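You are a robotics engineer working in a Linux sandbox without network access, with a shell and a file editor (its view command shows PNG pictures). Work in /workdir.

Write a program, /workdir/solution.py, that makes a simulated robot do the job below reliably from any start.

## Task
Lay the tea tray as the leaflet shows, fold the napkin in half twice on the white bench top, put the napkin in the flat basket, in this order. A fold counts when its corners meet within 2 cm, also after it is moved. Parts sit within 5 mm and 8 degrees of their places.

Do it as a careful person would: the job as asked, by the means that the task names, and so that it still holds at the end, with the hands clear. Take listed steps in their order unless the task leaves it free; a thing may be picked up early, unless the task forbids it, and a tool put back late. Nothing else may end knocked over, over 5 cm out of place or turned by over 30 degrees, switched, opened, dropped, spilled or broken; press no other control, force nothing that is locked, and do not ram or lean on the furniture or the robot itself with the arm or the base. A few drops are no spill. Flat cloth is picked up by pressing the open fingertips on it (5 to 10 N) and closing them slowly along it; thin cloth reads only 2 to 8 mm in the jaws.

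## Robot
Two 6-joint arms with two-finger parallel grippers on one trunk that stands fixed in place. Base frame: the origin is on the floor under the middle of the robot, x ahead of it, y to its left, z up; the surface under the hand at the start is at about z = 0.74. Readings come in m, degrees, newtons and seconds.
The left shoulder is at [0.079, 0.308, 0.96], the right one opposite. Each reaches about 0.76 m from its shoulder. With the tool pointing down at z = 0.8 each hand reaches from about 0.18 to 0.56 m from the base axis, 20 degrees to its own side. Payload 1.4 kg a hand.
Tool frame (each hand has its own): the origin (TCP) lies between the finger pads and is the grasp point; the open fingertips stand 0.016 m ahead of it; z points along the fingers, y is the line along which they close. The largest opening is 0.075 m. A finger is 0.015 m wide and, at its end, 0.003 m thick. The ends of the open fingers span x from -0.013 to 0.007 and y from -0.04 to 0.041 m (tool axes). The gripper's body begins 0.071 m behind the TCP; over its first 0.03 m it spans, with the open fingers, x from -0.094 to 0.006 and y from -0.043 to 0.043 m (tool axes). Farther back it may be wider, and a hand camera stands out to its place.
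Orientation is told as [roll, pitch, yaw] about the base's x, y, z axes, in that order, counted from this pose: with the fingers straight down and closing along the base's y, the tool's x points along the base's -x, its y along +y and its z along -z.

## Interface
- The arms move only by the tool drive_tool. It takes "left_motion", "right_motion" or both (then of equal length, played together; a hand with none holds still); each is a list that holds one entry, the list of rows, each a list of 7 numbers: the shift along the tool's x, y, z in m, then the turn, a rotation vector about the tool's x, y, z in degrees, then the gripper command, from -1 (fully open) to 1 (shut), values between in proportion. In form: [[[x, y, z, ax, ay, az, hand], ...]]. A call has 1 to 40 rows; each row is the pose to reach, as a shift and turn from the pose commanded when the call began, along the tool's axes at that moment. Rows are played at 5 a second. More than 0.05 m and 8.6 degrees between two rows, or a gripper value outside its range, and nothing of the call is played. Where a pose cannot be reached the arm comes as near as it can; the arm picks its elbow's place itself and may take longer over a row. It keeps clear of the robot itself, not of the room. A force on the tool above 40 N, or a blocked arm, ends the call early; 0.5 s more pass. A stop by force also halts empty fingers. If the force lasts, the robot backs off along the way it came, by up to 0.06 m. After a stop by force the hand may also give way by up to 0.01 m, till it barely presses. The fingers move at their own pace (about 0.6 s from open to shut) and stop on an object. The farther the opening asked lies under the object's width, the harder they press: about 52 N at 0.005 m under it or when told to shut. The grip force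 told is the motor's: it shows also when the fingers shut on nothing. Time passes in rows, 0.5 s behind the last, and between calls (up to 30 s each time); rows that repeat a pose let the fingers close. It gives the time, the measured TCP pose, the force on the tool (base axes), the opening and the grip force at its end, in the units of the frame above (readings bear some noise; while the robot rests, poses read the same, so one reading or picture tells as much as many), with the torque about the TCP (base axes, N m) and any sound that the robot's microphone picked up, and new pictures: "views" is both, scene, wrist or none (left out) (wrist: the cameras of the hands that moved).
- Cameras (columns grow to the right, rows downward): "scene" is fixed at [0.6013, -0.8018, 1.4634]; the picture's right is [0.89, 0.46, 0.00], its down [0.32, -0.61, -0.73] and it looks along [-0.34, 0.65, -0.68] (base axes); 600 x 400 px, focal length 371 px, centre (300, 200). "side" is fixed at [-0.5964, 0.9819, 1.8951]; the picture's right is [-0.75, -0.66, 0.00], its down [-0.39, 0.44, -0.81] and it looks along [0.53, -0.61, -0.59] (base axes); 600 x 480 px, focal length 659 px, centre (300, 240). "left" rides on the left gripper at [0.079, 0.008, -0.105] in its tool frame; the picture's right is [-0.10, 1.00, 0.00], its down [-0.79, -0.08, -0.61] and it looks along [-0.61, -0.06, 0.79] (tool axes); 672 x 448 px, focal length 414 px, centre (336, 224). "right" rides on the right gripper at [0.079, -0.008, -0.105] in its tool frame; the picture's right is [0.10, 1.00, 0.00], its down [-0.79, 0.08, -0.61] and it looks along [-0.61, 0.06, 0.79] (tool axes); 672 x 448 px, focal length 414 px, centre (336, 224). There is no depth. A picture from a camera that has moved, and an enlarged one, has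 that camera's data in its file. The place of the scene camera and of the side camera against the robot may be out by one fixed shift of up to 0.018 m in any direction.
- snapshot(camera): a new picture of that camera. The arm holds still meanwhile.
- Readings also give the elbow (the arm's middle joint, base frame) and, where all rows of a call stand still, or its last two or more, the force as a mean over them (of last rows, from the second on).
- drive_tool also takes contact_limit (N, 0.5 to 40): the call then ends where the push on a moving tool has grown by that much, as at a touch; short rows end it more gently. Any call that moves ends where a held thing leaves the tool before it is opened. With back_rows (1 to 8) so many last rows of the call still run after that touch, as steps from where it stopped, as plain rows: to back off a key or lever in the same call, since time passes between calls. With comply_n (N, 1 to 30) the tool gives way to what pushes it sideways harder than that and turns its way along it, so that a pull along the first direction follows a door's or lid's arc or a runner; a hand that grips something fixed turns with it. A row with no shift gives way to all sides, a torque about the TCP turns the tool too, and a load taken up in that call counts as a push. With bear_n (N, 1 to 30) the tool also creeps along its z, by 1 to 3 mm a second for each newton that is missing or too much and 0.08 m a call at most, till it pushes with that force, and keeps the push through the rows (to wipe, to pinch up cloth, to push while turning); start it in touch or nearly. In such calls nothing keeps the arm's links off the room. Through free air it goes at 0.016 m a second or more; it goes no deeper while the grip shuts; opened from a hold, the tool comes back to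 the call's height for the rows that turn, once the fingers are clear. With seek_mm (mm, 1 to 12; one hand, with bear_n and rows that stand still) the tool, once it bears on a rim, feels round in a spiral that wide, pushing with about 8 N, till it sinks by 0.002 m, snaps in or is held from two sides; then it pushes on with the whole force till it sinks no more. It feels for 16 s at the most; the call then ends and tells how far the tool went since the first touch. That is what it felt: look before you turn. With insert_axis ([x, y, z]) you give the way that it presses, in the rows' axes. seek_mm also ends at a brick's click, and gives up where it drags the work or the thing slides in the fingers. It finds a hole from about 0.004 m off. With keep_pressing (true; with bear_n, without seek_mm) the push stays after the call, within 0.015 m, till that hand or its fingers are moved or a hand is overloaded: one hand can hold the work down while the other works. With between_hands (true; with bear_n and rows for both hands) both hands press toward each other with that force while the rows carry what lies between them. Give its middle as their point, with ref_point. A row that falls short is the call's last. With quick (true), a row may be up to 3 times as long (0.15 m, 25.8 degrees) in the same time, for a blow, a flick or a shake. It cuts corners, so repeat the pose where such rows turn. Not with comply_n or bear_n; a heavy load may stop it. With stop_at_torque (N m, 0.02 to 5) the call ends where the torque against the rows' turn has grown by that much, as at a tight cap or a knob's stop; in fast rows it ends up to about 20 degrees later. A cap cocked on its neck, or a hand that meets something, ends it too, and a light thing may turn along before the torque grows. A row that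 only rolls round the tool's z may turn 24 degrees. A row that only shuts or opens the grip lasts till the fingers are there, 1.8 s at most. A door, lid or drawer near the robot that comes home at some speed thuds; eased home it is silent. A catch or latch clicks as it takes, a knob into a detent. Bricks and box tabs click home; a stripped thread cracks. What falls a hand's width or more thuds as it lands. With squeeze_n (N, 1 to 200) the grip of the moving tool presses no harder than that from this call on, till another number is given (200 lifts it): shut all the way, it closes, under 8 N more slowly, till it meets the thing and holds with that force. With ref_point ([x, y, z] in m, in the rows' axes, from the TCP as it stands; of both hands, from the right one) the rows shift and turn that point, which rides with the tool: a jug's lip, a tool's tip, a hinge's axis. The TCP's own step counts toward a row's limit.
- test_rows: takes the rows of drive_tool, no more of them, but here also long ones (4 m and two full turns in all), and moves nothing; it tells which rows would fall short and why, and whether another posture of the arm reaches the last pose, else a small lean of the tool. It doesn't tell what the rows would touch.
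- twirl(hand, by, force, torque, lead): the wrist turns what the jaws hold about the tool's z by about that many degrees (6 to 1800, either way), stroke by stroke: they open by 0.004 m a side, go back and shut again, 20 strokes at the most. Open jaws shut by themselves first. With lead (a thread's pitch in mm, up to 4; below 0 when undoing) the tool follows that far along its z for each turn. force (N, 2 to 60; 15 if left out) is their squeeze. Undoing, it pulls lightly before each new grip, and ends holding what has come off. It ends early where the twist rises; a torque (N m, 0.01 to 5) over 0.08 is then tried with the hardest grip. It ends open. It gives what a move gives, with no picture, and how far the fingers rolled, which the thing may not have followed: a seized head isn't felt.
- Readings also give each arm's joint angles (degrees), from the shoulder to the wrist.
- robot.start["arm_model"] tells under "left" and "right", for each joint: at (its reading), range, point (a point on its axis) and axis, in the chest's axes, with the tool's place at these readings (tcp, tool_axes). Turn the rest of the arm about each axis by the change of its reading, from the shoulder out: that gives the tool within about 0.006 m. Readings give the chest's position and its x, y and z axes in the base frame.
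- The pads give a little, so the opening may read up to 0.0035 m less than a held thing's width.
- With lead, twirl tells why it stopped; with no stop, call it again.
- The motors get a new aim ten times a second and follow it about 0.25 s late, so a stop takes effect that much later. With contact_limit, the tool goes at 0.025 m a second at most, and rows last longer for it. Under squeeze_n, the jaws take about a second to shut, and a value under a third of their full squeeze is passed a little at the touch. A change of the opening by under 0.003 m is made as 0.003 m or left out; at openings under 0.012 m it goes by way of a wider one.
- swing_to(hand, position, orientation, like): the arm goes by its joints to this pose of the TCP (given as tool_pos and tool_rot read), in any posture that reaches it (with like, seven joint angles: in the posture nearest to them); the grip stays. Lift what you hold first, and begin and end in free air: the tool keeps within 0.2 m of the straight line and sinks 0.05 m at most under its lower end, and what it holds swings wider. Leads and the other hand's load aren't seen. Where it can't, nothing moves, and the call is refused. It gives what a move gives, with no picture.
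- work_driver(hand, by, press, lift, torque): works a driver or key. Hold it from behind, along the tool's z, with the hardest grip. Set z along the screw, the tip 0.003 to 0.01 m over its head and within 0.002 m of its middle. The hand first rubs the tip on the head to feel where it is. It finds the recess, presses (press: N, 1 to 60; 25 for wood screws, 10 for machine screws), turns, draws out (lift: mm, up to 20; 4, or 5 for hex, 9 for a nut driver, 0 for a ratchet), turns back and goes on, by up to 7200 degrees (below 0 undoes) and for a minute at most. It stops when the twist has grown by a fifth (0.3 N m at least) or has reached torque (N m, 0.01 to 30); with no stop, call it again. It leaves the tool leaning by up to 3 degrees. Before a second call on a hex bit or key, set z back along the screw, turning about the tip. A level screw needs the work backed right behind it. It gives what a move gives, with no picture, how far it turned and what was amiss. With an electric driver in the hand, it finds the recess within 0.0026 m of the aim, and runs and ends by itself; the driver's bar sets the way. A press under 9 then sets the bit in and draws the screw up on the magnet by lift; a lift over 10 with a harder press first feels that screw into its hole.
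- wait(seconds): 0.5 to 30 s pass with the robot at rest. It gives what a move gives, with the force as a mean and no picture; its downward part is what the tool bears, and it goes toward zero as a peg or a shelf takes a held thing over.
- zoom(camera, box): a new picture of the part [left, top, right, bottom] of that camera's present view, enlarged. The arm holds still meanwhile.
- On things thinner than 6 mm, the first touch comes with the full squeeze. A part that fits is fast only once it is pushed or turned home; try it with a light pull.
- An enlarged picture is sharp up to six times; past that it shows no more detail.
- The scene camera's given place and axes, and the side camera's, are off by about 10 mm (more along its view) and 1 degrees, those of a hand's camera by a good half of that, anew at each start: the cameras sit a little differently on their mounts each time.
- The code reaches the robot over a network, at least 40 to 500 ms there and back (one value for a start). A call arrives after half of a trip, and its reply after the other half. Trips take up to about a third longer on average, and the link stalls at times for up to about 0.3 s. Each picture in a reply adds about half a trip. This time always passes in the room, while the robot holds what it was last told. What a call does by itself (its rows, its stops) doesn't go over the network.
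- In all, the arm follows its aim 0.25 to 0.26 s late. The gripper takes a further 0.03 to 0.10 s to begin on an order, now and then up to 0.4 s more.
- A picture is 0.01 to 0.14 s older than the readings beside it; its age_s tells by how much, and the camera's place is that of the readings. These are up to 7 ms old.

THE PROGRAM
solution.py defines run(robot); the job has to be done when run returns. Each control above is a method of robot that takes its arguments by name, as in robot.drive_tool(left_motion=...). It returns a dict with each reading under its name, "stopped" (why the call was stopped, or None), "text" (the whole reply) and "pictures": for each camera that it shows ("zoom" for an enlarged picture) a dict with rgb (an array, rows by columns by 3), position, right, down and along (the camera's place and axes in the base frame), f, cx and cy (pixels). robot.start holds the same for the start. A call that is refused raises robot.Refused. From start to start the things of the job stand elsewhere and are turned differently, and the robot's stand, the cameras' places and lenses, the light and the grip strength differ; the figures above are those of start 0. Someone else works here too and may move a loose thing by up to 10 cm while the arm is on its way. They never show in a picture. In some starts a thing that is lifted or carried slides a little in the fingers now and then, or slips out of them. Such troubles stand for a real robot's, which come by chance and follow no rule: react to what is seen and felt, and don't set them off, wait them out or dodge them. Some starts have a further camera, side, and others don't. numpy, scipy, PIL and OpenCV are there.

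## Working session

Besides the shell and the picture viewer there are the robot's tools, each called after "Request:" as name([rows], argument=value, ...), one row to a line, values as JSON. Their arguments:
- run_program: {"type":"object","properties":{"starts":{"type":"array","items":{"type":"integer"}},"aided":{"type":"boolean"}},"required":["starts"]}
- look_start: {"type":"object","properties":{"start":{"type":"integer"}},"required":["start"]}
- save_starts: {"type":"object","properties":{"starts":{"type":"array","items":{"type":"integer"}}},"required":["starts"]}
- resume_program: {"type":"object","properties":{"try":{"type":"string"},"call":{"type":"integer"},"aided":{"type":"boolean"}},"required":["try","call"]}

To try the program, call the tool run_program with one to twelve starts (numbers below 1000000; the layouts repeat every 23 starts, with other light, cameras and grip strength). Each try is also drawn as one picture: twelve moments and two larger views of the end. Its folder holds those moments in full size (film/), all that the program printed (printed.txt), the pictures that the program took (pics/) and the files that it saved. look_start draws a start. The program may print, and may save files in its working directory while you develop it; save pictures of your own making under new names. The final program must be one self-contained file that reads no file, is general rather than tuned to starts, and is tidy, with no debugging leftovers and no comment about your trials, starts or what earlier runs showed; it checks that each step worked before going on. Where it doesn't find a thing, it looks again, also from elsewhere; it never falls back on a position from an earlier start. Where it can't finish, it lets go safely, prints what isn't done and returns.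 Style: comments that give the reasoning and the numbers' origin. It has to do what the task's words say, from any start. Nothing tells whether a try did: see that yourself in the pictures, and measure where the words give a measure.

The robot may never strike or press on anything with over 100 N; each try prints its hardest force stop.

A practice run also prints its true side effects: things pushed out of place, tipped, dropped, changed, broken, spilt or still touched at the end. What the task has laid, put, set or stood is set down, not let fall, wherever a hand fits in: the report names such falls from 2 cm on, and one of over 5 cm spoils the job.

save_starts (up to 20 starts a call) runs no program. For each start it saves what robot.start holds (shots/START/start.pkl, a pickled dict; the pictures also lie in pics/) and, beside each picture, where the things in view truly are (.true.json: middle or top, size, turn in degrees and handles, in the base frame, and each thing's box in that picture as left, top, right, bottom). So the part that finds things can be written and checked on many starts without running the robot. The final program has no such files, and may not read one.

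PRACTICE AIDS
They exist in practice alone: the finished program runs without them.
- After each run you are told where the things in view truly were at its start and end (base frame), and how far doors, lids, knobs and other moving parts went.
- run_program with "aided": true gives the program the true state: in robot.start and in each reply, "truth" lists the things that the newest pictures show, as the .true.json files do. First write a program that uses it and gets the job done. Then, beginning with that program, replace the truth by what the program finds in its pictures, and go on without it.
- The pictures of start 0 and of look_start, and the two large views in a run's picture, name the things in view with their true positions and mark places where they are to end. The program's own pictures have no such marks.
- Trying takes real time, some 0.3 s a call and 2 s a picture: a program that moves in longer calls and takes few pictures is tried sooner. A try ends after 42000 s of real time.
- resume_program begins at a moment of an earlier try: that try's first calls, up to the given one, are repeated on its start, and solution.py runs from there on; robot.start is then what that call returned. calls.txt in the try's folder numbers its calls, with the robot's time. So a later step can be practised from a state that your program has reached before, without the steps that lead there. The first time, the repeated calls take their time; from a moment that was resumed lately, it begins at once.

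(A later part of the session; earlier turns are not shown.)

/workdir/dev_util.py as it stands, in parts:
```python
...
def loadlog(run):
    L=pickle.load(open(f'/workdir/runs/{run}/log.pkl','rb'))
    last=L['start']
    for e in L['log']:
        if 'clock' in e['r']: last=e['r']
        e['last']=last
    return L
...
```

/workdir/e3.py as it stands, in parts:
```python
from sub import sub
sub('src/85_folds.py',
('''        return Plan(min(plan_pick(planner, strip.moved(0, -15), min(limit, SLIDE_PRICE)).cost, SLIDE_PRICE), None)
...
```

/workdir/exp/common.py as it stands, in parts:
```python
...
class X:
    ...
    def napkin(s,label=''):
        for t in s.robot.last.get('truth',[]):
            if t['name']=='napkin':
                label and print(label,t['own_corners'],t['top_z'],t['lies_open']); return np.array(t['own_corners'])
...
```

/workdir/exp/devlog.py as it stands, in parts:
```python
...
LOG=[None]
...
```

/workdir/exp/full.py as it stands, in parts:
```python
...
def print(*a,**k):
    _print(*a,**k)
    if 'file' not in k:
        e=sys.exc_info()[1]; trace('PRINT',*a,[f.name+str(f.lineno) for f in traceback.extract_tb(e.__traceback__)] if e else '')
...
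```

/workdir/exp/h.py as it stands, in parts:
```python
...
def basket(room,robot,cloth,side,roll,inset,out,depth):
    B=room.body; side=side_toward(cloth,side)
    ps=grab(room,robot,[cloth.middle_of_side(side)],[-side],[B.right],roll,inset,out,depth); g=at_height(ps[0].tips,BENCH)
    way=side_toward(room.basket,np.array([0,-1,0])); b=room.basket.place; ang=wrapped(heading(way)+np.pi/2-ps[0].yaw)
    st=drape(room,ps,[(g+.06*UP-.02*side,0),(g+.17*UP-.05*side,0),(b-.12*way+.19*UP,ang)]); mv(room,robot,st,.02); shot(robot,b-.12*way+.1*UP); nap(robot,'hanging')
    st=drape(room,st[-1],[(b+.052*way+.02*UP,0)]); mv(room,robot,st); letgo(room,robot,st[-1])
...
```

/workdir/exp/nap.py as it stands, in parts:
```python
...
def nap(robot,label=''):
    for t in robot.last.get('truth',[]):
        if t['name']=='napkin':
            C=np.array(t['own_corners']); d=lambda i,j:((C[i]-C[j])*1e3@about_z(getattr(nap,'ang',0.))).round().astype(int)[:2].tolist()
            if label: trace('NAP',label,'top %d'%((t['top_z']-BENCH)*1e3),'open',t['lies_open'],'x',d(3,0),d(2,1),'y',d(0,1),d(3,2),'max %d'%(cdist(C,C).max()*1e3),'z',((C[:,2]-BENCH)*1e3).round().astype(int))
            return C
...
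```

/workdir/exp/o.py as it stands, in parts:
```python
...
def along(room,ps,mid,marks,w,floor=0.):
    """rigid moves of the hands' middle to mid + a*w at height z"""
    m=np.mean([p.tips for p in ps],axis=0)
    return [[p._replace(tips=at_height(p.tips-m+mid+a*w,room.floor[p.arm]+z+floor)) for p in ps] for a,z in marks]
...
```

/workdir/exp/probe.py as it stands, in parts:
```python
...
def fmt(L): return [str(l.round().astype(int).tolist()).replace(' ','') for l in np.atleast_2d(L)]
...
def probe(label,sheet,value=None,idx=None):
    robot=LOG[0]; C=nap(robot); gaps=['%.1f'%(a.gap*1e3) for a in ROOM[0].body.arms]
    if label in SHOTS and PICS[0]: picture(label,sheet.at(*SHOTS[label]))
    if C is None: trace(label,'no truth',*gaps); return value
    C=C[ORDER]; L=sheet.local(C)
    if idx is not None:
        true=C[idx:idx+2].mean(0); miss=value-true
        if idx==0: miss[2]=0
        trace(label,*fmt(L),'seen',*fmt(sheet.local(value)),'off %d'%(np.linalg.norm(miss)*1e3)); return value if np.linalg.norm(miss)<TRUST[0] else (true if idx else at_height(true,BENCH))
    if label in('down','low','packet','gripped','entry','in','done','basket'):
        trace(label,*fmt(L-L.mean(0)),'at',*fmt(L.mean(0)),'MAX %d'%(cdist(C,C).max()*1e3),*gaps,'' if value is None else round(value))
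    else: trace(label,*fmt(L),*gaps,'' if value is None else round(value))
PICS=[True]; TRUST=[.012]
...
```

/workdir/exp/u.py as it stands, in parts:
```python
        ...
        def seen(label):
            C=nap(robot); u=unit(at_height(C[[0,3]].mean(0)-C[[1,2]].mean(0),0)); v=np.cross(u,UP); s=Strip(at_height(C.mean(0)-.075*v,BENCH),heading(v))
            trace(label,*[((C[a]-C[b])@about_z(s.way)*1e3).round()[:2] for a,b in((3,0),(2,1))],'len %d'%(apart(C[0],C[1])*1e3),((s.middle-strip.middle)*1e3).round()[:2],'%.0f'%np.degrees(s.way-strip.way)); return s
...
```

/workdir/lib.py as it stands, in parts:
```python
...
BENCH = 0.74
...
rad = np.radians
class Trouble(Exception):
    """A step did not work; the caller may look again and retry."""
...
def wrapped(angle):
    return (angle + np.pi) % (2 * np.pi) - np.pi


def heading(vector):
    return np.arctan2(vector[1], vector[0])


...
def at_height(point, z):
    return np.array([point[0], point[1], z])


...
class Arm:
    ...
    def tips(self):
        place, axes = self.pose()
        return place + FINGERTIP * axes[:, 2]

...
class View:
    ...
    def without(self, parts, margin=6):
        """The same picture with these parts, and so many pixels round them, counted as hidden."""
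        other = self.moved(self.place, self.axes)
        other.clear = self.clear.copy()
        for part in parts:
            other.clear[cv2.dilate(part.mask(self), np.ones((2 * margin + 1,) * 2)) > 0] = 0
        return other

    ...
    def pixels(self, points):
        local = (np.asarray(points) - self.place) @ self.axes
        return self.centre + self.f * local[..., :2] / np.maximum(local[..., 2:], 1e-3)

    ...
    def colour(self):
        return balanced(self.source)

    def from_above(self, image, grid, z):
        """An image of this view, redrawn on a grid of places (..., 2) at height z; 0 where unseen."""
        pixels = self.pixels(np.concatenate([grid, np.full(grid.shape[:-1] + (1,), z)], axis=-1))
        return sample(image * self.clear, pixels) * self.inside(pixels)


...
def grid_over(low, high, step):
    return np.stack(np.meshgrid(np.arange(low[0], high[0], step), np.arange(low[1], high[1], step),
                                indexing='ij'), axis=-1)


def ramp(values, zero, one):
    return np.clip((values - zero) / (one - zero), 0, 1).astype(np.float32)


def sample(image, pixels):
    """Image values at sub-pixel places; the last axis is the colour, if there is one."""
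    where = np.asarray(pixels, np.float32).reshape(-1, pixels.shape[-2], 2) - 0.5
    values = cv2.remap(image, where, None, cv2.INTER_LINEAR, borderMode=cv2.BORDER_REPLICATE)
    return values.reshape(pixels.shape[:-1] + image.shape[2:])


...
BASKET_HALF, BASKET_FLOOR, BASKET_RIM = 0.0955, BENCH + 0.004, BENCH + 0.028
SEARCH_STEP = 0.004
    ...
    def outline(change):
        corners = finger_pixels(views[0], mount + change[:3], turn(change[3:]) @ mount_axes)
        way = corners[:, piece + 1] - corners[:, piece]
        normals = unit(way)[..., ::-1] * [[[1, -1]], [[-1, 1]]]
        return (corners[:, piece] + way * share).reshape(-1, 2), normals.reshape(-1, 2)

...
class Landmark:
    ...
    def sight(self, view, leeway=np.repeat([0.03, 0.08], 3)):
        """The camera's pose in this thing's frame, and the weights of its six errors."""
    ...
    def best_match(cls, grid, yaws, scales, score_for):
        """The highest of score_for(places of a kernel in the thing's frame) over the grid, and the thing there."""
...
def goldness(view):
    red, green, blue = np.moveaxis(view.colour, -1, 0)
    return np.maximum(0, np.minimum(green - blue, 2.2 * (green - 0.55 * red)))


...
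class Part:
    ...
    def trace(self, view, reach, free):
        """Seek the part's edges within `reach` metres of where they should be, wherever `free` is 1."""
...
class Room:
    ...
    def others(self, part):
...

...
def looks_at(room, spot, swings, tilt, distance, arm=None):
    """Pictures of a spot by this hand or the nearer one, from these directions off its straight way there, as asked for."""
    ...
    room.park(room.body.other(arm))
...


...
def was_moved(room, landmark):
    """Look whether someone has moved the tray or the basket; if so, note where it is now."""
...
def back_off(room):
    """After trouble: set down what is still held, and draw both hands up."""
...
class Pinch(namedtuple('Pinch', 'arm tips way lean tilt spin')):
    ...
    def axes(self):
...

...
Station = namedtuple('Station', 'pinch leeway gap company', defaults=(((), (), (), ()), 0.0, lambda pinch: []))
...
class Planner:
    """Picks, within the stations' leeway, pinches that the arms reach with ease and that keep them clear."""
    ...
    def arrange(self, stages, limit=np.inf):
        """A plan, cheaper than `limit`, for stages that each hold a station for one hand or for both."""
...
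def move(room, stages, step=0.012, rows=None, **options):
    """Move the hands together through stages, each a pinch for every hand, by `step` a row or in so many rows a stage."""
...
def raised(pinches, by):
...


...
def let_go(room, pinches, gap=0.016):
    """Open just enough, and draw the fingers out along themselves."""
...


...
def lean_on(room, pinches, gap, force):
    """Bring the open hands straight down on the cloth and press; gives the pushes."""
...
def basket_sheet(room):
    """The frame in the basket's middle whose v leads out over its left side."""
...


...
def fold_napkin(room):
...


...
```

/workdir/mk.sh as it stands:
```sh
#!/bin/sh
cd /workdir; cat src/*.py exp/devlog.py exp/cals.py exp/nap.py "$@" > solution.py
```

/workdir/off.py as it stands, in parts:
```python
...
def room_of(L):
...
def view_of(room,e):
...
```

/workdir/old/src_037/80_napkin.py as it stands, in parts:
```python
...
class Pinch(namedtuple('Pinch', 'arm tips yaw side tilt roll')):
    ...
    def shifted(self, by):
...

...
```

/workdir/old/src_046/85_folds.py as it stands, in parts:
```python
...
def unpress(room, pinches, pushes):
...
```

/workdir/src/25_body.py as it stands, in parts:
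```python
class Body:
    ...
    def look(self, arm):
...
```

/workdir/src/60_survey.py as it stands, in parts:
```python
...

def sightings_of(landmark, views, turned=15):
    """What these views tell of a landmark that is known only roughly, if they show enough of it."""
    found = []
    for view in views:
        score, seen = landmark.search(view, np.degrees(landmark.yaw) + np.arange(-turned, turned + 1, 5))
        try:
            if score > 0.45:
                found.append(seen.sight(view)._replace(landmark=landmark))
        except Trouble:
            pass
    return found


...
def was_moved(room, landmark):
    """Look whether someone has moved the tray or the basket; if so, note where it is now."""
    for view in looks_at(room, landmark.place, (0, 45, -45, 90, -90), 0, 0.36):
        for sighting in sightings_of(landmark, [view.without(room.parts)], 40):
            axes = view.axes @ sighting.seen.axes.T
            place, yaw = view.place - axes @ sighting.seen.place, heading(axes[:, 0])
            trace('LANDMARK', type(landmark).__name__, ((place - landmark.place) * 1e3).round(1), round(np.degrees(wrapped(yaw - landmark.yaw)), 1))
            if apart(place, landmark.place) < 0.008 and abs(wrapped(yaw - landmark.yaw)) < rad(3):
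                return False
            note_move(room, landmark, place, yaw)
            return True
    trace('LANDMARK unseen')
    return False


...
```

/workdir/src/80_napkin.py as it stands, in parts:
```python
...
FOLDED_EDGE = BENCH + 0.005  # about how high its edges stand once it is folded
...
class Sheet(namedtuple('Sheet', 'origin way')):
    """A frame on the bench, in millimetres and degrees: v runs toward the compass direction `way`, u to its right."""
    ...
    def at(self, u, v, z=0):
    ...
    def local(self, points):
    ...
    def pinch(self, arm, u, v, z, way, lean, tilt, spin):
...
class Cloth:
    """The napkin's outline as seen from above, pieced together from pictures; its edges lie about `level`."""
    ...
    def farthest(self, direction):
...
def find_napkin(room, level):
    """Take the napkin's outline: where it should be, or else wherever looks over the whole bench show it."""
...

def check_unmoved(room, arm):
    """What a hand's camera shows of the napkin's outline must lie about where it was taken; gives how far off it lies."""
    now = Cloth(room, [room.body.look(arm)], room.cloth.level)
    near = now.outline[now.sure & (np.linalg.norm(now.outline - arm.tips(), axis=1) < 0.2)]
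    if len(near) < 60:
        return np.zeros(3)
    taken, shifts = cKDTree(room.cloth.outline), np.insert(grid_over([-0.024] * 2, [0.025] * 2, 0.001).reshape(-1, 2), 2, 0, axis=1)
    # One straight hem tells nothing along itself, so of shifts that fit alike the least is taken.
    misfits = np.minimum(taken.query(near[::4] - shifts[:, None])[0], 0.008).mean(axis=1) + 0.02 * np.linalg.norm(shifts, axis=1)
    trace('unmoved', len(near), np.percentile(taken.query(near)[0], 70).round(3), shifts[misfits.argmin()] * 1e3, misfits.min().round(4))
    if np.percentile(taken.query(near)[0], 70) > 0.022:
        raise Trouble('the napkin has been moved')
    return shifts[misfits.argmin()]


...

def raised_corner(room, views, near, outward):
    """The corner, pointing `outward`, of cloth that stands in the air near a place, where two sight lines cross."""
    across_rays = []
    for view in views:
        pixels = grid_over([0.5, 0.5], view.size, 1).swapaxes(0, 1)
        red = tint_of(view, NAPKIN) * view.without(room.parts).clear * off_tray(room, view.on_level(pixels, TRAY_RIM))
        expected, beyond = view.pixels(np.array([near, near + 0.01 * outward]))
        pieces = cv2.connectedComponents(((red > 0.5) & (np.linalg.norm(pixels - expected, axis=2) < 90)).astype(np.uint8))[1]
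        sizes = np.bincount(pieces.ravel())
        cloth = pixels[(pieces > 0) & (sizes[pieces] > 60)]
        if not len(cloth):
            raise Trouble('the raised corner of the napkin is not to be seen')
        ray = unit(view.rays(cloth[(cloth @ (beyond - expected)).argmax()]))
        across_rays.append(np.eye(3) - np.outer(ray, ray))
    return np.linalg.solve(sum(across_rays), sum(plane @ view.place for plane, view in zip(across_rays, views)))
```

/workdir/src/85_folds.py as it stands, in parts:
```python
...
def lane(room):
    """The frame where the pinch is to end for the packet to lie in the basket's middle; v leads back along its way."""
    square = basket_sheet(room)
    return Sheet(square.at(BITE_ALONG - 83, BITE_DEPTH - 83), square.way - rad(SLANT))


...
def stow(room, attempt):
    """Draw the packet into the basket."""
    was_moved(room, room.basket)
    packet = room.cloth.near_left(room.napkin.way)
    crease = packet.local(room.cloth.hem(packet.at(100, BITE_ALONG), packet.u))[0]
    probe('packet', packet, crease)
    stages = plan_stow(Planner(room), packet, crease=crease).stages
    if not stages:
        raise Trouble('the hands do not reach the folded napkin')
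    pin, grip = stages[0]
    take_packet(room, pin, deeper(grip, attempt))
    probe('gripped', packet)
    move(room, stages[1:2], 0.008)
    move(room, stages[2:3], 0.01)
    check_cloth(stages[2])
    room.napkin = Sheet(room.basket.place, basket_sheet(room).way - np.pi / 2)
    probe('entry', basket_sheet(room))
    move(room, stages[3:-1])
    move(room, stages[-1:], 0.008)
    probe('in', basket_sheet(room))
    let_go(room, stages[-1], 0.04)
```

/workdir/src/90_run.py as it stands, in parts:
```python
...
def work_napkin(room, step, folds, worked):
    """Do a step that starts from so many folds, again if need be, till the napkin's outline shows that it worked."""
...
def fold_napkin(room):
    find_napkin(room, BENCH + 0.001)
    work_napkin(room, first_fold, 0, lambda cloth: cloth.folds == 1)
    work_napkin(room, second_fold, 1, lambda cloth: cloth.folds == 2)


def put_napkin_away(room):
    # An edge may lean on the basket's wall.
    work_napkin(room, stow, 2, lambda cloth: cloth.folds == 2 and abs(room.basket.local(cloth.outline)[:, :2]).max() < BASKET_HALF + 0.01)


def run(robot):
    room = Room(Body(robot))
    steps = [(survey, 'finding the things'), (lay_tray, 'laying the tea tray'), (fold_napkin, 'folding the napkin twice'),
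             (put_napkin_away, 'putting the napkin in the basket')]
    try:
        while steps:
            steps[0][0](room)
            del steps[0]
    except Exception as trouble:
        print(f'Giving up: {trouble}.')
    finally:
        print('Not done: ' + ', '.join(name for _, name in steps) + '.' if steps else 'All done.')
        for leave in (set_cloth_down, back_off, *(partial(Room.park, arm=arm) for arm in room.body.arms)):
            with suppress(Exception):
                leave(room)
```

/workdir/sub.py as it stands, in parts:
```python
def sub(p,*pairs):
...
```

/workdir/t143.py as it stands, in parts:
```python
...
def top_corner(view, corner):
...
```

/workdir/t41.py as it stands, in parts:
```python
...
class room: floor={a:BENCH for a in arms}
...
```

```bash
cd /workdir; cp -r src old/src_049b 2>/dev/null; grep -n "BASKET_FLOOR\|BASKET_RIM =" src/*.py; cat sub.py; cat > e1.py <<'EOF'
from sub import sub
sub('src/80_napkin.py',
('''def check_unmoved(room, arm):
    """What a hand's camera shows of the napkin's outline must lie about where it was taken; gives how far off it lies."""
    now = Cloth(room, [room.body.look(arm)], room.cloth.level)
    near = now.outline[now.sure & (np.linalg.norm(now.outline - arm.tips(), axis=1) < 0.2)]
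    if len(near) < 60:
        return np.zeros(3)
    taken, shifts = cKDTree(room.cloth.outline), np.insert(grid_over([-0.024] * 2, [0.025] * 2, 0.001).reshape(-1, 2), 2, 0, axis=1)
    # One straight hem tells nothing along itself, so of shifts that fit alike the least is taken.
    misfits = np.minimum(taken.query(near[::4] - shifts[:, None])[0], 0.008).mean(axis=1) + 0.02 * np.linalg.norm(shifts, axis=1)
    trace('unmoved', len(near), np.percentile(taken.query(near)[0], 70).round(3), shifts[misfits.argmin()] * 1e3, misfits.min().round(4))
    if np.percentile(taken.query(near)[0], 70) > 0.022:
        raise Trouble('the napkin has been moved')
    return shifts[misfits.argmin()]
''','''def check_unmoved(room, arm):
    """What a hand's camera shows of the napkin's outline must lie about where it was taken."""
    now = Cloth(room, [room.body.look(arm)], room.cloth.level)
    near = now.outline[now.sure & (np.linalg.norm(now.outline - arm.tips(), axis=1) < 0.2)]
    if len(near) > 60 and np.percentile(cKDTree(room.cloth.outline).query(near)[0], 70) > 0.022:
        raise Trouble('the napkin has been moved')
'''),
('''def raised_corner(room''','''def top_corner(view, corner, height):
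    """Where (u, v) the top layer's corner lies in a frame in the packet's open corner, or None.

    Its hems do not show against the layers below, but the end of its first white stripe does, 30 mm from that corner.
    """
    vs, slopes = np.arange(-45, 15), np.arange(-0.36, 0.37, 0.04)
    us = np.arange(22, 64)[:, None, None] + slopes[:, None] * (vs + 30)
    white = ramp(view.colour[..., 2] / view.colour[..., 0], 0.7, 0.9)
    # The stripe is 8 mm wide, with red on both sides.
    sides, middles = ([sample(white, view.pixels(corner.at(us[..., None] + by, vs[:, None], height))) for by in (-reach, reach)]
                      for reach in (8, 1.5))
    lines = np.minimum(*middles) - np.maximum(*sides)
    scores = lines[..., :25].mean(axis=-1)
    best = np.unravel_index(scores.argmax(), scores.shape)
    end = 15 + (lines[best][15:] < 0.4).argmax()
    return np.array([us[best][end] - 30, vs[end] + 30 * slopes[best[1]]]) if scores[best] > 0.6 else None


def open_corner(room, floor):
    """A frame in the far left corner of the packet, which lies `floor` mm over the bench, and the top layer's corner in it."""
    outward = room.napkin.v - room.napkin.u
    for view in looks_at(room, room.cloth.farthest(outward) - 0.025 * outward, (0, -35, 35), 0, 0.3, room.body.right):
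        cloth = Cloth(room, [view], BENCH + (floor + 3) / 1000)
        index = (cloth.outline @ outward).argmax()
        corner = Sheet(cloth.outline[index], room.napkin.way)
        top = top_corner(view, corner, floor + 3)
        if cloth.sure[index] and top is not None:
            return corner, top
    raise Trouble('the corners of the napkin are not to be seen')


def raised_corner(room'''))
sub('src/85_folds.py',
('BITE_DEPTH - 83), square','BITE_DEPTH - 74), square'),
('''    let_go(room, stages[-1], 0.04)
''','''    let_go(room, stages[-1], 0.04)
    was_moved(room, room.basket)


# ---------------------------------------------------------------- evening the corners
#
# The top layer has the longest way round the crease and tends to come short of the others. So one fingertip
# holds those by the band that shows, while the other one closes toward it and takes the top layer along.

# In mm: the holding fingertip's place inside the outline, the opening, and the longest stroke that leaves no hump.
TUCK_HOLD, TUCK_GAP, LONGEST_TUCK = 6, 55, 17


def tuck(room, corner, top, floor):
    """Slide the top layer's corner, at (u, v) in the corner's frame, toward that corner."""
    slant = np.clip(np.degrees(np.arctan2(-top[1], top[0])) + 15, 30, 60)
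    line, stroke = Sheet(corner.origin, corner.way - rad(slant)), min(np.linalg.norm(top), LONGEST_TUCK)
    station = Station(line.pinch(room.body.right, TUCK_HOLD + TUCK_GAP / 2, 0, floor + 2, 0, 0, 0, 0),
                      ((), (10, -10, 20, -20, 30), (), (180, -180)), TUCK_GAP / 1000, lambda pinch: raised([pinch], 0.05))
    stages = Planner(room).arrange([[station]]).stages
    if not stages:
        raise Trouble('the hand does not reach the corners of the napkin')
    pushes = lean_on(room, stages[0], station.gap, 8)
    probe('down', corner)
    # The jaws move by 3 mm at the least, and the hand goes half as far, so that the holding fingertip stays put.
    count, end = int(stroke / 3.4), stages[0][0].shifted(-stroke / 2000 * line.u)
    move(room, [[end]], rows=count, gaps={end.arm: station.gap - np.linspace(0, stroke / 1000, count + 1)[1:]}, pushes=pushes)
    move(room, [[end]], rows=2, pushes=pushes)
    probe('low', corner)
    unpress(room, [end], pushes)
    move(room, [raised([end], 0.05)], 0.008)


def even_corners(room, floor):
    """Tuck the top layer till its corner meets those below; gives whether they are seen within the task's 20 mm."""
    short = np.inf
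    for tucks in range(5):
        try:
            corner, top = open_corner(room, floor)
            short = np.linalg.norm(top)
            probe('corners', corner, top)
            # Under about 12 mm the holding fingertip finds no band to stand on.
            if short < 12.5 + tucks or tucks == 4:
                break
            tuck(room, corner, top, floor)
        except Trouble as trouble:
            print(f'Trying again: {trouble}.')
            back_off(room)
            was_moved(room, room.basket)
            find_napkin(room, FOLDED_EDGE)
    return short < 20
'''))
sub('src/90_run.py',
('''lambda cloth: cloth.folds == 2)


def put_napkin_away(room):
    # An edge may lean on the basket's wall.
    work_napkin(room, stow, 2, lambda cloth: cloth.folds == 2 and abs(room.basket.local(cloth.outline)[:, :2]).max() < BASKET_HALF + 0.01)
''','''lambda cloth: cloth.folds == 2)
    even_corners(room, 0)


def put_napkin_away(room):
    # A crease that stands high shows beyond the basket's wall, so a part of the outline may lie outside.
    work_napkin(room, stow, 2, lambda cloth: np.percentile(abs(room.basket.local(cloth.outline)[:, :2]).max(axis=1), 80) < BASKET_HALF + 0.005)


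def check_folds(room):
    if not even_corners(room, 1000 * (BASKET_FLOOR - BENCH)):
        raise Trouble('the corners of the napkin are not seen to meet')
'''),
("""(put_napkin_away, 'putting the napkin in the basket')]""","""(put_napkin_away, 'putting the napkin in the basket'), (check_folds, 'evening the corners of the napkin')]"""))
sub('exp/probe.py',
("""    if label in('down',""","""    if label=='corners':
        T=L[:,:2]; far=T[(T@[-1,1]).argmax()]; trace(label,*fmt(L-L.mean(0)),'at',*fmt(L.mean(0)),'MAX %d'%(cdist(C,C).max()*1e3),*gaps,'seen',*fmt(value),'true',*fmt(T[3]-far),'far',*fmt(far)); return
    if label in('down',"""))
EOF
python3 e1.py; sed -n 1,60p src/25_body.py
```

```text
src/35_calibrate.py:17:BASKET_HALF, BASKET_FLOOR, BASKET_RIM = 0.0955, BENCH + 0.004, BENCH + 0.028
def sub(p,*pairs):
    s=open(p).read()
    for a,b in pairs:
        assert s.count(a)==1,(p,a,s.count(a))
        s=s.replace(a,b)
    open(p,'w').write(s)
class Body:
    """Moves the arms and takes their pictures."""

    def __init__(self, robot):
        self.robot = robot
        self.left, self.right = self.arms = Arm(robot.start, 'left'), Arm(robot.start, 'right')

    def other(self, arm):
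        return self.right if arm is self.left else self.left

    def take(self, reply):
        for arm in self.arms:
            arm.read(reply)
        return reply

    def play(self, tracks, gaps=None, pushes=None, cloth=False, **options):
        """Play joint tracks ({arm: rows}) of equal length; gaps and pushes give each arm's opening and downward push.

        Limp cloth can set off the robot's slip stop while it is still held, so with `cloth` the move goes on after that.
        It also goes on where the robot, to spare its trunk, stays up to 12 mm short of a row.
        """
        count, first = len(next(iter(tracks.values()))), 0
        plans = {arm: (track, np.broadcast_to((gaps or {}).get(arm, arm.jaws), count),
                       np.broadcast_to((pushes or {}).get(arm, 0.0), count)) for arm, track in tracks.items()}
        while first < count:
            motions = {arm.side + '_motion': arm.rows(*(column[first:first + 40] for column in plan))
                       for arm, plan in plans.items()}
            try:
                reply = self.take(self.robot.drive_tool(**motions, **options))
            except self.robot.Refused as refusal:
                reply = {'stopped': f'refused: {refusal}', 'text': ''}
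            slip = cloth and re.search(r'row (\d+).*left the tool', reply['stopped'] or '')
            short = re.findall(r'(left|right) hand out of reach[^(]*?(\d+) \(.*?short by ([\d.]+) m', reply['text'])
            for side, last_row, _ in short:
                arm = getattr(self, side)
                if int(last_row) == min(40, count - first):
                    arm.aim = arm.chain(arm.q + arm.drag + arm.sag)[:2]
            first += int(slip[1]) if slip else 40
            if slip:
                for arm in tracks:
                    arm.goal, arm.aim = arm.q.copy(), arm.chain(arm.q)[:2]
                first = min(first, count - 1)
            elif reply['stopped'] or reply['text'].count('out of reach') > sum(float(by) <= 0.012 for _, _, by in short):
                trace('STOP', reply['stopped'], short)
                for arm in tracks:
                    self.lose_aim(arm)
                return False
        return True

    @staticmethod
    def lose_aim(arm):
        """After a stop the robot's command lies about where the arm is."""
        arm.goal, arm.drag, arm.sag = arm.q.copy(), np.zeros(6), np.zeros(6)
        arm.aim = arm.chain(arm.q)[:2]

    def renew_aim(self, arm):
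        """In free air, command the present pose outright, so that the command is known again."""
        place, axes = arm.chain(arm.q)[:2]
        angles = Rotation.from_matrix(axes @ FINGERS_DOWN).as_euler('xyz', degrees=True)
        self.lose_aim(arm)
```

```bash
cd /workdir; awk '/ in /{p=1} p' runs/047_start256/trace.txt | grep LANDMARK | tail -3; cat > exp/zj.py <<'EOF'
USE='230 232 235 239 242 245 247 250 210 211 209 212'.split()
_FB=FOLD_BACK
def choose(i):
    global FOLD_BACK,TUCK_HOLD
    by=(7,13)[i%2]; TUCK_HOLD=(3,7)[i//2%2]; trace('VARIANT',i,by,TUCK_HOLD)
    FOLD_BACK=[(l,(r[0]-by*k,*r[1:])) for (l,r),k in zip(_FB,(0.2,.5,.9,1))]
@guarded
def run(robot,room,n):
    choose(USE.index(n) if n in USE else 0); PICS[0]=False; TRUST[0]=1e9
    room.napkin=Sheet(at_height(nap(robot).mean(0),BENCH),0.)
    globals()['was_moved']=lambda room,thing:False
    LOG[0].tag='fold'; fold_napkin(room); LOG[0].tag='away'; put_napkin_away(room); LOG[0].tag='even'
    try: check_folds(room)
    finally: probe('basket',Sheet(room.basket.place,basket_sheet(room).way-np.pi/2))
EOF
./mk.sh exp/probe.py exp/zj.py; cat dr.sh; cat dry.py
```

```text
619 LANDMARK unseen
635 LANDMARK unseen
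651 LANDMARK unseen
#!/bin/bash
(timeout ${T:-400} python3 dry.py $1 > /tmp/d1 2>&1 &  timeout ${T:-400} python3 dry.py $2 > /tmp/d2 2>&1; wait); cat /tmp/d1 /tmp/d2 | cut -c1-330
# dry run with an ideal napkin: dry.py 100,101 [v]
exec(open('t44.py').read().split("S={}")[0]); S={}
def trace(*a):
    if verbose or a[0] in("SHEET","GAVE UP","no plan","tilt","cost","EMPTY","travel","foot") or 'Traceback' in str(a[0]): print(*[np.round(x,2) if isinstance(x,(float,np.ndarray)) else x for x in a],end=' | ')
def rect(sheet,us,vs):
    c=G['Cloth'].__new__(G['Cloth']); t=np.linspace(0,1,300)[:,None]; P=[sheet.at(u,v) for u,v in((us[0],vs[0]),(us[1],vs[0]),(us[1],vs[1]),(us[0],vs[1]))]
    c.outline=np.vstack([a+t*(b-a) for a,b in zip(P,P[1:]+P[:1])]); c.middle=c.outline.mean(0); c.way=sheet.way; c.size=np.array([np.ptp(us),np.ptp(vs)])/1e3; c.sure=np.ones(len(c.outline),bool); return c
def find(room,level):
    next(G['looks_at'](room,room.napkin.origin,[0],0,.38)); room.cloth=find0(room); room.napkin=room.cloth.squared(room.napkin.way)
def find0(room):
    if 'packet' in S: return rect(S['packet'],(0,152),(0,148))
    if 'strip' in S: return rect(S['strip'],(0,304),(0,148))
    C=G['nap'](G['LOG'][0]); return rect(G['Sheet'](C.mean(0),heading(C[3]-C[0])),(-152,152),(-152,152))
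def probe(label,sheet,value=None,idx=None):
    if label in('laid','slid'): S['strip']=sheet
    if label=='in': S['packet']=G['Sheet'](sheet.origin,sheet.way-np.pi/2).moved(-76,-74)
    if label=='low': S['packet']=sheet.moved(0,-10)
    return value
G.update(Body=FB,was_moved=lambda *a:False,nap=lambda r,l='',f=G['nap']:(f(r) if 'packet' not in S else np.tile(G['basket_sheet'](G['ROOM'][0]).at(60,65),(4,1))),check_unmoved=lambda *a:np.zeros(3),picture=lambda *a:None,probe=probe,find_napkin=find,raised_corner=lambda room,views,near,out:near+np.random.randn(3)*.004,flat_corner=lambda room,view,near,out:(at_height(near+np.random.randn(3)*.008,BENCH),True),
  save_room=lambda r,room: print(' rows',room.body.n,'apart',round(room.body.worst,3),'%.0fs'%(time.time()-t0)))
G['Cloth'].__init__=lambda s,room,views,level:s.__dict__.update(find0(room).__dict__)
KEEP={k:list(G[k]) for k in('SECOND_LAY','FOLD_BACK')}
G['Room'].peer0=G['Room'].peer; G['Room'].peer=lambda s,a,spot,y,t,d: (s.peer0(a,spot,y,t,d) if d>.3 else print('peer',bool(s.peer0(a,spot,y,t,d)),end=' '))
for n in (sys.argv[1].split(',')):
    class R: start=dict(load(int(n)%23),truth=truth(int(n)%23)); Refused=Exception; wait=lambda **k:dict(R.start,pictures={})
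    for k in KEEP: G[k][:]=KEEP[k]
    G['trace']=trace; S.clear(); G['os'].getcwd=lambda:'start'+n; print(n,end=' '); t0=time.time(); G['run'](R); sys.stdout.flush()
```

```bash
cd /workdir; sed -n 1,150p src/35_calibrate.py; sed -n 1,30p src/45_parts.py
```

```text
# ---------------------------------------------------------------- calibration

# The edge of a finger as its own camera sees it (tool frame, y from the finger's inner face):
# up the far side, across the tip, down the near side.
FINGER_EDGE = np.array([[-0.0478, 0.0020, -0.0332], [-0.0179, 0.0001, 0.0012], [-0.0054, 0.0002, 0.0155],
                        [0.0049, 0.0001, 0.0154], [0.0057, 0.0027, 0.0161], [0.0069, 0.0069, -0.0132],
                        [0.0083, 0.0212, -0.0509]])
FINGER_SHADOW = np.vstack([FINGER_EDGE, [[0.009, 0.026, -0.066], [-0.02, 0.026, -0.075], [-0.06, 0.002, -0.06]]])

# The tray's rings in its own frame (x, y, radius of the 6 mm wide band's middle), from the
# leaflet's view from above: teapot, tin, three cups.
RINGS = np.array([[-0.045, 0.035, 0.0376], [0.075, 0.050, 0.0271],
                  [-0.075, -0.058, 0.0246], [0.0, -0.058, 0.0246], [0.075, -0.058, 0.0246]])
RING_LEVEL = BENCH + 0.012
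TRAY_FLOOR, TRAY_RIM = BENCH + 0.008, BENCH + 0.016
TRAY_HALF = np.array([0.12, 0.10])
BASKET_HALF, BASKET_FLOOR, BASKET_RIM = 0.0955, BENCH + 0.004, BENCH + 0.028
SEARCH_STEP = 0.004

Sighting = namedtuple('Sighting', 'view landmark seen weights')


def finger_pixels(view, mount, mount_axes, shape=FINGER_EDGE):
    both = np.array([shape * [1, side, 1] + [0, side * view.gap / 2, 0] for side in (1, -1)])
    local = (both - mount) @ mount_axes
    return view.centre + view.f * local[..., :2] / local[..., 2:]


def find_mount(arm, views):
    """Set the camera's true place on the gripper from the dark fingers' outline in its pictures.

    The views must have the same opening. Each pixel's brightest value among them is used,
    so that the fingers stand out wherever some picture has a light ground behind them.
    """
    bright = np.max([view.rgb.astype(np.float32).mean(axis=2) for view in views], axis=0)
    counts = [8, 4, 3, 2, 6, 12]
    piece = np.repeat(np.arange(6), counts)
    share = np.concatenate([0.05 + 0.9 * (np.arange(n) + 0.5) / n for n in counts])[:, None]
    mount, mount_axes = np.array(MOUNTS[arm.side][0]), turn(MOUNTS[arm.side][1])

    def outline(change):
        corners = finger_pixels(views[0], mount + change[:3], turn(change[3:]) @ mount_axes)
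        way = corners[:, piece + 1] - corners[:, piece]
        normals = unit(way)[..., ::-1] * [[[1, -1]], [[-1, 1]]]
        return (corners[:, piece] + way * share).reshape(-1, 2), normals.reshape(-1, 2)

    def contrast(change):
        pixels, normals = outline(change)
        outer, inner = sample(bright, np.array([pixels + 6 * normals, pixels - 6 * normals])) + 8
        return np.clip(np.log(outer / inner), -0.3, 0.7).mean()

    sideways = np.arange(-0.016, 0.017, 0.002)
    change = max((np.r_[mount_axes @ [x, y, z], 0, 0, 0] for x in sideways for y in sideways
                  for z in np.arange(-0.016, 0.017, 0.004)), key=contrast)
    for reach in (9, 6, 4, 3):
        pixels, normals = outline(change)
        steps, places = across(pixels, normals, reach)
        values = sample(bright, places)
        at, rise = peak_of((values[:, 3:] - values[:, :-3]) / values.max(axis=1, keepdims=True))
        edges = pixels + normals * (steps[0] + 0.5 * at + 0.75)[:, None]
        good = (rise > 0.12) & (values[:, :3].mean(axis=1) < 0.7 * values[:, -3:].mean(axis=1)) & (pixels[:, 1] < 360)

        def misfit(x):
            p, n = outline(x)
            return np.r_[((edges - p) * n).sum(axis=1)[good] / 0.4, x[:3] / 0.005, x[3:] / 0.007]
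        fit = least_squares(misfit, change, loss='soft_l1', x_scale=0.001)
        change = fit.x
    if (abs(fit.fun[:-6]) < 2).sum() < 40:
        raise Trouble(f'the {arm.side} fingers are not clear in their camera')
    arm.mount, arm.mount_axes = mount + change[:3], turn(change[3:]) @ mount_axes


class Landmark:
    """A rigid thing lying on the bench, by which a camera can tell where it is."""
    level = BENCH

    def __init__(self, x, y, yaw):
        self.place, self.yaw = np.array([x, y, self.level]), yaw
        self.axes = about_z(yaw)

    def local(self, points):
        return (points - self.place) @ self.axes

    def sight(self, view, leeway=np.repeat([0.03, 0.08], 3)):
        """The camera's pose in this thing's frame, and the weights of its six errors."""
        seen = view.moved(self.local(view.place), self.axes.T @ view.axes)
        change = self.rough_change(seen, leeway)
        for reach in self.reaches:
            seen = seen.changed(change)
            misses = self.measure(seen, reach)
            fit = least_squares(lambda x: np.r_[misses(seen.changed(x)), x / leeway], np.zeros(6),
                                loss='soft_l1', x_scale=0.01)
            change = fit.x
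        if np.median(abs(fit.fun[:-6])) > 0.8:
            raise Trouble('the landmark does not fit')
        # The joints' play (0.6 mm, 0.15 degrees) comes on top of what the picture leaves open.
        spread = np.linalg.inv(fit.jac.T @ fit.jac) + np.diag(np.repeat([0.0006, 0.0026], 3) ** 2)
        return Sighting(view, self, seen.changed(change), np.linalg.inv(np.linalg.cholesky(spread)))

    @classmethod
    def best_match(cls, grid, yaws, scales, score_for):
        """The highest of score_for(places of a kernel in the thing's frame) over the grid, and the thing there."""
        around = grid_over([-0.16, -0.16], [0.161, 0.161], SEARCH_STEP)
        best = (-1.0, None)
        for yaw in rad(yaws):
            for scale in scales:
                score = sum(cv2.filter2D(image, -1, (part / part.sum()).astype(np.float32), borderType=0)
                            for image, part in score_for(around @ about_z(yaw)[:2, :2] / scale))
                at = np.unravel_index(score.argmax(), score.shape)
                if score[at] > best[0]:
                    best = (float(score[at]), cls(*grid[at], yaw))
        return best


def goldness(view):
    red, green, blue = np.moveaxis(view.colour, -1, 0)
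    return np.maximum(0, np.minimum(green - blue, 2.2 * (green - 0.55 * red)))


def off_rings(points):
    """Signed distance of tray-frame points from the nearest ring's middle line."""
    misses = np.linalg.norm(points[..., None, :2] - RINGS[:, :2], axis=-1) - RINGS[:, 2]
    return np.take_along_axis(misses, abs(misses).argmin(axis=-1)[..., None], -1)[..., 0]


class Tray(Landmark):
    level, reaches = RING_LEVEL, (0.009, 0.007, 0.007)

    def ring(self, index):
        """The spot on the tray's floor in the middle of a ring."""
        return at_height(self.place + self.axes @ [*RINGS[index, :2], 0], TRAY_FLOOR)

    @classmethod
    def search(cls, view, yaws=range(0, 360, 5)):
        """Best match of gold rings on a dark ground in this view: (score up to 1, tray)."""
        grid = grid_over([0.0, -0.4], [0.8, 0.9], SEARCH_STEP)
        gold = ramp(goldness(view), 0.08, 0.2)
        dark = ramp(view.colour.max(axis=2), 0.75, 0.5) * (1 - gold)
        gold, dark = (view.from_above(image, grid, RING_LEVEL) for image in (gold, dark))
        gold_nearby = cv2.GaussianBlur(cv2.dilate(gold, np.ones((2, 2))), (0, 0), 0.8)

        def score_for(local):
            miss = abs(off_rings(local))
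            return ((0.65 * gold_nearby, miss < 0.003),
                    (0.35 * dark - 0.8 * gold, (miss > 0.010) & (abs(local) < TRAY_HALF - 0.006).all(axis=-1)))
        return cls.best_match(grid, yaws, (0.93, 1.0, 1.07), score_for)

    @staticmethod
    def rough_change(seen, leeway):
        gold = np.argwhere((goldness(seen) > 0.14) & (seen.clear > 0))[:, ::-1] + 0.5
def millimetres(values):
    return np.array(values, float) / 1000


# How a part is held: the height on its axis that comes between the pads, how far ahead
# of the TCP that lies, the part's width there, and the squeeze in newtons.
Grip = namedtuple('Grip', 'height ahead width squeeze')
# Tint: the windows of red over green and of green over blue, as shares of the brightest
# channel, in which the part's colours lie once the bench is made white.
Kind = namedtuple('Kind', 'name shape tints grip')
CLAY = [((0.26, 0.75), (0.04, 0.19))]

# Profiles (radius, height) in mm, measured on the parts' outlines in enlarged pictures.
TEAPOT = Kind('teapot', Shape(
    [Lathe(millimetres([(30.8, 0), (32.9, 6.5), (42.6, 19), (44.8, 25.2), (44.3, 42.6), (39, 50.7), (28.9, 59.3),
                        (29.3, 66)])),
     rod((0.041, 0, 0.0366), (0.085, 0, 0.053), 0.0065, 0.0113),       # handle
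     rod((0, 0.042, 0.0276), (0, 0.059, 0.040), 0.0088, 0.0067),       # spout
     rod((0, 0.059, 0.040), (0, 0.0706, 0.0622), 0.0067, 0.0048)],
    [(0.0265, 0.0657, False)]), CLAY, Grip(0.063, 0.0125, 0.058, 35))
STRAINER = Kind('strainer', Shape(
    [Lathe(millimetres([(21, 1.5), (23.2, 4), (23.2, 35), (29, 35), (29, 37)]))], [(0.0203, 0.0367, False)]),
    [((-0.09, 0.012), (-0.15, -0.024))], Grip(0.036, 0.008, 0.058, 15))
# All that shows of the strainer once it hangs in the teapot.
FLANGE = STRAINER._replace(shape=Shape([Lathe(millimetres([(29, 35), (29, 37)]))], STRAINER.shape.circles))
LID = Kind('lid', Shape(
    [Lathe(millimetres([(19.5, 0), (19.5, 5.3), (28.7, 5.5), (29, 8.7), (18, 12.3), (5.7, 14.6), (7.8, 24), (6, 26.4)]))]),
    CLAY, Grip(0.024, 0.009, 0.015, 20))
TIN = Kind('tin', Shape(
    [Lathe(millimetres([(21.8, 0), (21.8, 53), (22.5, 53), (22.5, 67.2), (20.7, 69)]))], [(0.0226, 0.0532, True)]),
```

```bash
cd /workdir; sed -n 172,244p src/35_calibrate.py; grep -n "def tint_of" -A16 src/45_parts.py
```

```text
        ends = (sample(seen.colour.max(axis=2), pixels) * shown)[:, [0, -1]].max(axis=1)
        whole = (shown | (abs(steps - middle[:, None]) > width[:, None] / 2 + 0.0006)).all(axis=1)
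        good = whole & (top[:, 0] > 0.1) & (band[:, [0, -1]].max(axis=1) == 0) & (width > 0.004) & (width < 0.009) & (ends < 0.8)
        if good.sum() < 12:
            raise Trouble('too little of the rings in view')
        found, rings = seen.pixels(middles + outward * middle[:, None])[good], rings[good]
        return lambda view: (np.linalg.norm((view.on_level(found, 0) - rings)[:, :2], axis=1) - rings[:, 2]) / 0.0005


class Basket(Landmark):
    reaches = (22, 10, 5, 3)

    @classmethod
    def search(cls, view, yaws=range(-45, 45, 5)):
        """Best match of a tan square in this view: (score up to 1, basket)."""
        grid = grid_over([0.0, -0.9], [0.8, 0.5], SEARCH_STEP)
        tan = view.from_above(ramp(goldness(view) / view.colour.max(axis=2), 0.12, 0.22), grid, BENCH + 0.016)

        def score_for(local):
            out = abs(local).max(axis=-1) - BASKET_HALF
            return (tan, out < 0), (-0.7 * tan, (out > 0.008) & (out < 0.024))
        return cls.best_match(grid, yaws, (1.05,), score_for)

    @staticmethod
    def rough_change(seen, leeway):
        return np.zeros(6)

    @staticmethod
    def measure(seen, reach):
        """Find the outline of the overhanging rim; seen from outside, that is its lower edge, 4 mm down."""
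        outward = np.repeat([flat(angle) for angle in np.arange(4) * np.pi / 2], 30, axis=0)
        way = cross(UP, outward)
        points = outward * BASKET_HALF + way * np.tile(np.linspace(-0.08, 0.08, 30), 4)[:, None]
        points[:, 2] = BASKET_RIM - BENCH - 0.004 * (outward @ seen.place > BASKET_HALF)
        pixels, normals = seen.edge(points, way, outward)
        steps, places = across(pixels, normals, reach + 2)
        tan = sample(goldness(seen), places)
        beyond = np.maximum.accumulate(tan[:, ::-1], axis=1)[:, ::-1]
        at, drop = peak_of(np.where(beyond[:, 4:] < 0.6 * tan[:, :-4].max(axis=1, keepdims=True),
                                    tan[:, :-4] - tan[:, 4:], 0))
        good = (drop > 0.05) & seen.shows(places).all(axis=1)
        if (good.reshape(4, -1).sum(axis=1) >= 8).sum() < 3:
            raise Trouble('too little of the basket in view')
        found = pixels + normals * (steps[0] + 0.5 * at + 1)[:, None]
        return lambda view: ((view.pixels(points) - found) * normals).sum(axis=1)[good] / 0.7


def fit_arm(arm, sightings, loose):
    """Set an arm's offsets, and the places of the `loose` landmarks, from sightings; gives each one's misfit.

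    Only the wrist may be far off. The first arm also fixes the common frame, by leaving
    its hand, in the middle of its workspace, where the readings put it.
    """
    usual = np.array([0.0, 0.3, 1.6, 1.2, np.pi / 2, 0.0])
    usual_place = arm.chain(usual)[0]
    before = [np.r_[thing.place[:2], thing.yaw] for thing in loose]

    def misfit(x):
        arm.offset, arm.shift = x[:6], x[6:9]
        for thing, was, change in zip(loose, before, x[9:].reshape(-1, 3)):
            thing.__init__(*(was + change))
        errors = []
        for view, thing, seen, weights in sightings:
            view.recalibrate()
            errors.append(weights @ np.r_[thing.local(view.place) - seen.place,
                                          turn_of(thing.axes.T @ view.axes @ seen.axes.T)])
        return np.r_[np.concatenate(errors), x[:6] / rad([0.3, 0.3, 0.3, 6, 6, 6]),
                     (arm.pose(usual)[0] - usual_place) / 0.01, x[9:] / 0.3]
    fit = least_squares(misfit, np.r_[arm.offset, arm.shift, np.zeros(3 * len(loose))],
                        x_scale=0.01, loss='soft_l1', f_scale=2)
    return np.sqrt((misfit(fit.x)[:6 * len(sightings)].reshape(-1, 6) ** 2).mean(axis=1))


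38:def tint_of(view, kind):
39-    """Per pixel, 1 for this kind of part's colour and 0 for any other."""
40-    return within_tints(view.source, *kind.tints)
41-
42-
43-@lru_cache(maxsize=4)
44-def within_tints(view, *tints):
45-    colour = cv2.GaussianBlur(view.colour, (0, 0), 0.8)
46-    shares = -np.diff(colour, axis=2) / colour.max(axis=2, keepdims=True)
47-    return np.max([np.prod([ramp(np.minimum(shares[..., i] - low, high - shares[..., i]), -0.012, 0.012)
48-                            for i, (low, high) in enumerate(windows)], axis=0) for windows in tints], axis=0)
49-
50-
51-class Part:
52-    """A part at a pose: `place` is the middle of its foot."""
53-
54-    def __init__(self, kind, place, axes=np.eye(3)):
```

```bash
cd /workdir; cat src/*.py > lib.py; cat > t145.py <<'EOF'
from off import *
def search(cls, view, yaws, w):
        grid = grid_over([0.0, -0.9], [0.8, 0.5], SEARCH_STEP)
        tan = view.from_above(ramp(goldness(view) / view.colour.max(axis=2), 0.12, 0.22), grid, BENCH + 0.016)
        def score_for(local):
            out = abs(local).max(axis=-1) - BASKET_HALF
            return (tan, (out < 0)*(1+w*(out>-.016))), (-0.7 * tan, (out > 0.008) & (out < 0.024))
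        return cls.best_match(grid, yaws, (1.05,), score_for)
for run,s in [('047',s) for s in '211 236 245 247 251 252 256 261 263'.split()]:
    L=loadlog(f'{run}_start{s}'); room=room_of(L)
    es=[e for e in L['log'] if e['r'].get('pictures') and 'right' in e['r']['pictures']][-2:]
    for e in es:
        v=view_of(room,e); row=f'{s} {e["n"]}'
        for w in (0,4,20):
            sc,b=search(Basket,v,np.degrees(room.basket.yaw)+np.arange(-40,41,5),w); row+=f' | {sc:.2f} {((b.place-room.basket.place)*1e3)[:2].round()}'
            try:
                si=b.sight(v); axes = v.axes @ si.seen.axes.T; place=v.place - axes @ si.seen.place
                row+=f' {((place-room.basket.place)*1e3)[:2].round()} {np.degrees(wrapped(heading(axes[:,0])-room.basket.yaw)):.0f}'
            except Trouble as t: row+=' '+str(t)[:10]
        print(row)
EOF
python3 t145.py
```

```text
211 568 | 0.40 [ 4. -6.] [-3. -3.] -0 | 0.53 [  4. -10.] [-2. -3.] -0 | 0.61 [  4. -14.] [-2. -3.] -0
211 570 | 0.22 [ -0. -18.] [-3. -4.] -0 | 0.31 [ -4. -10.] [-3. -4.] -0 | 0.37 [ -4. -10.] [-3. -4.] -0
236 580 | 0.41 [9. 4.] [1. 0.] 0 | 0.56 [5. 0.] [1. 0.] 0 | 0.65 [5. 0.] [1. 0.] 0
236 582 | 0.35 [ 9. -4.] [-5. -1.] -0 | 0.51 [ 5. -4.] [-5. -1.] -0 | 0.60 [ 5. -4.] [-5. -1.] -0
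245 535 | 0.42 [ 8. -1.] [ 0. -1.] 0 | 0.57 [ 8. -1.] [ 0. -1.] 0 | 0.65 [ 8. -1.] [ 0. -1.] 0
245 537 | 0.28 [ 4. -5.] [-0. -3.] -0 | 0.36 [ 4. -5.] [-0. -3.] -0 | 0.41 [-0. -5.] [-0. -3.] -0
247 500 | 0.35 [-5. -5.] [ 0. -0.] 0 | 0.54 [-5. -9.] [ 0. -0.] 0 | 0.64 [-5. -9.] [ 0. -0.] 0
247 506 | 0.38 [ 7. -5.] [-1. -2.] -0 | 0.52 [ 3. -5.] [-1. -2.] -0 | 0.60 [  3. -13.] [-1. -2.] -0
251 476 | 0.42 [ 7. -3.] [ 0. -1.] 0 | 0.60 [ 7. -3.] [ 0. -1.] 0 | 0.70 [ 7. -3.] [ 0. -1.] 0
251 478 | 0.26 [ 3. -7.] too little | 0.39 [ 3. -7.] too little | 0.45 [ 3. -7.] too little
252 544 | 0.38 [ 5. -6.] [-1. -3.] -0 | 0.49 [ 5. -6.] [-1. -3.] -0 | 0.56 [  5. -10.] [-1. -3.] -0
252 546 | 0.21 [  1. -10.] [-1. -4.] -0 | 0.31 [  1. -10.] [-1. -4.] -0 | 0.36 [  1. -10.] [-1. -4.] -0
256 651 | 0.34 [-3. -6.] [-1. -1.] 0 | 0.53 [ -3. -10.] [-1. -1.] 0 | 0.64 [ -3. -10.] [-1. -1.] 0
256 657 | 0.39 [ 5. -2.] [ 0. -2.] -0 | 0.57 [ 5. -6.] [ 0. -2.] -0 | 0.67 [ 5. -6.] [ 0. -2.] -0
261 534 | 0.48 [ 7. -1.] [-1. -0.] 0 | 0.68 [ 7. -1.] [-1. -0.] 0 | 0.79 [ 7. -1.] [-1. -0.] 0
261 536 | 0.29 [ 3. -9.] too little | 0.42 [-1. -5.] too little | 0.50 [-1. -5.] too little
263 495 | 0.42 [ 8. -3.] [ 1. -1.] 0 | 0.57 [ 4. -3.] [ 1. -1.] 0 | 0.65 [ 4. -3.] [ 1. -1.] 0
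263 497 | 0.28 [ 4. -7.] too little | 0.40 [ 0. -7.] too little | 0.47 [ 0. -7.] too little
```

```bash
cd /workdir; cat > e1.py <<'EOF'
from sub import sub
sub('src/60_survey.py',
('def sightings_of(landmark, views, turned=15):','def sightings_of(landmark, views, turned=15, least=0.45):'),
('if score > 0.45:\n                found','if score > least:\n                found'),
('''    for view in looks_at(room, landmark.place, (0, 45, -45, 90, -90), 0, 0.36):
        for sighting in sightings_of(landmark, [view.without(room.parts)], 40):''',
'''    # The napkin may cover two thirds of the basket.
    least = 0.45 if landmark is room.tray else 0.25
    for view in looks_at(room, landmark.place, (0, 45, -45, 90, -90), 0, 0.36):
        for sighting in sightings_of(landmark, [view.without(room.parts)], 40, least):'''))
EOF
python3 e1.py; ./mk.sh exp/probe.py exp/zj.py
cat >> dry.py <<'EOF'
EOF
sed -i "s/^G\['Cloth'\].__init__=/G['open_corner']=lambda room,floor:(G['Sheet'](room.cloth.farthest(room.napkin.v-room.napkin.u),room.napkin.way),np.array([17.,-6.])*(S.update(k=S.get('k',0)+1) or S['k']%2))\nG['Cloth'].__init__=/" dry.py
sed -i "s/if label=='low': S/if label=='low' and 'packet' not in S: S/" dry.py; T=560 ./dr.sh 230,232,235 247,250,209 | grep -v CLASH
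```

```text
 rows 993 apart 0.008 42s
232 SHEET [0.3  0.12 0.74] 24 15.6 | SHEET [0.32 0.03 0.74] 32 5.5 |  rows 1019 apart 0.01 46s
SHEET [ 0.32 -0.03  0.74] 32 8.7 |  rows 979 apart 0.012 34s
 rows 995 apart 0.005 43s
250 SHEET [ 0.3  -0.04  0.74] 16 23.6 | SHEET [ 0.32 -0.11  0.74] 24 20.7 |  rows 990 apart 0.014 48s
209 SHEET [0.3  0.14 0.74] 16 16.0 | SHEET [0.32 0.03 0.74] 32 5.1 |  rows 1014 apart 0.012 42s
```

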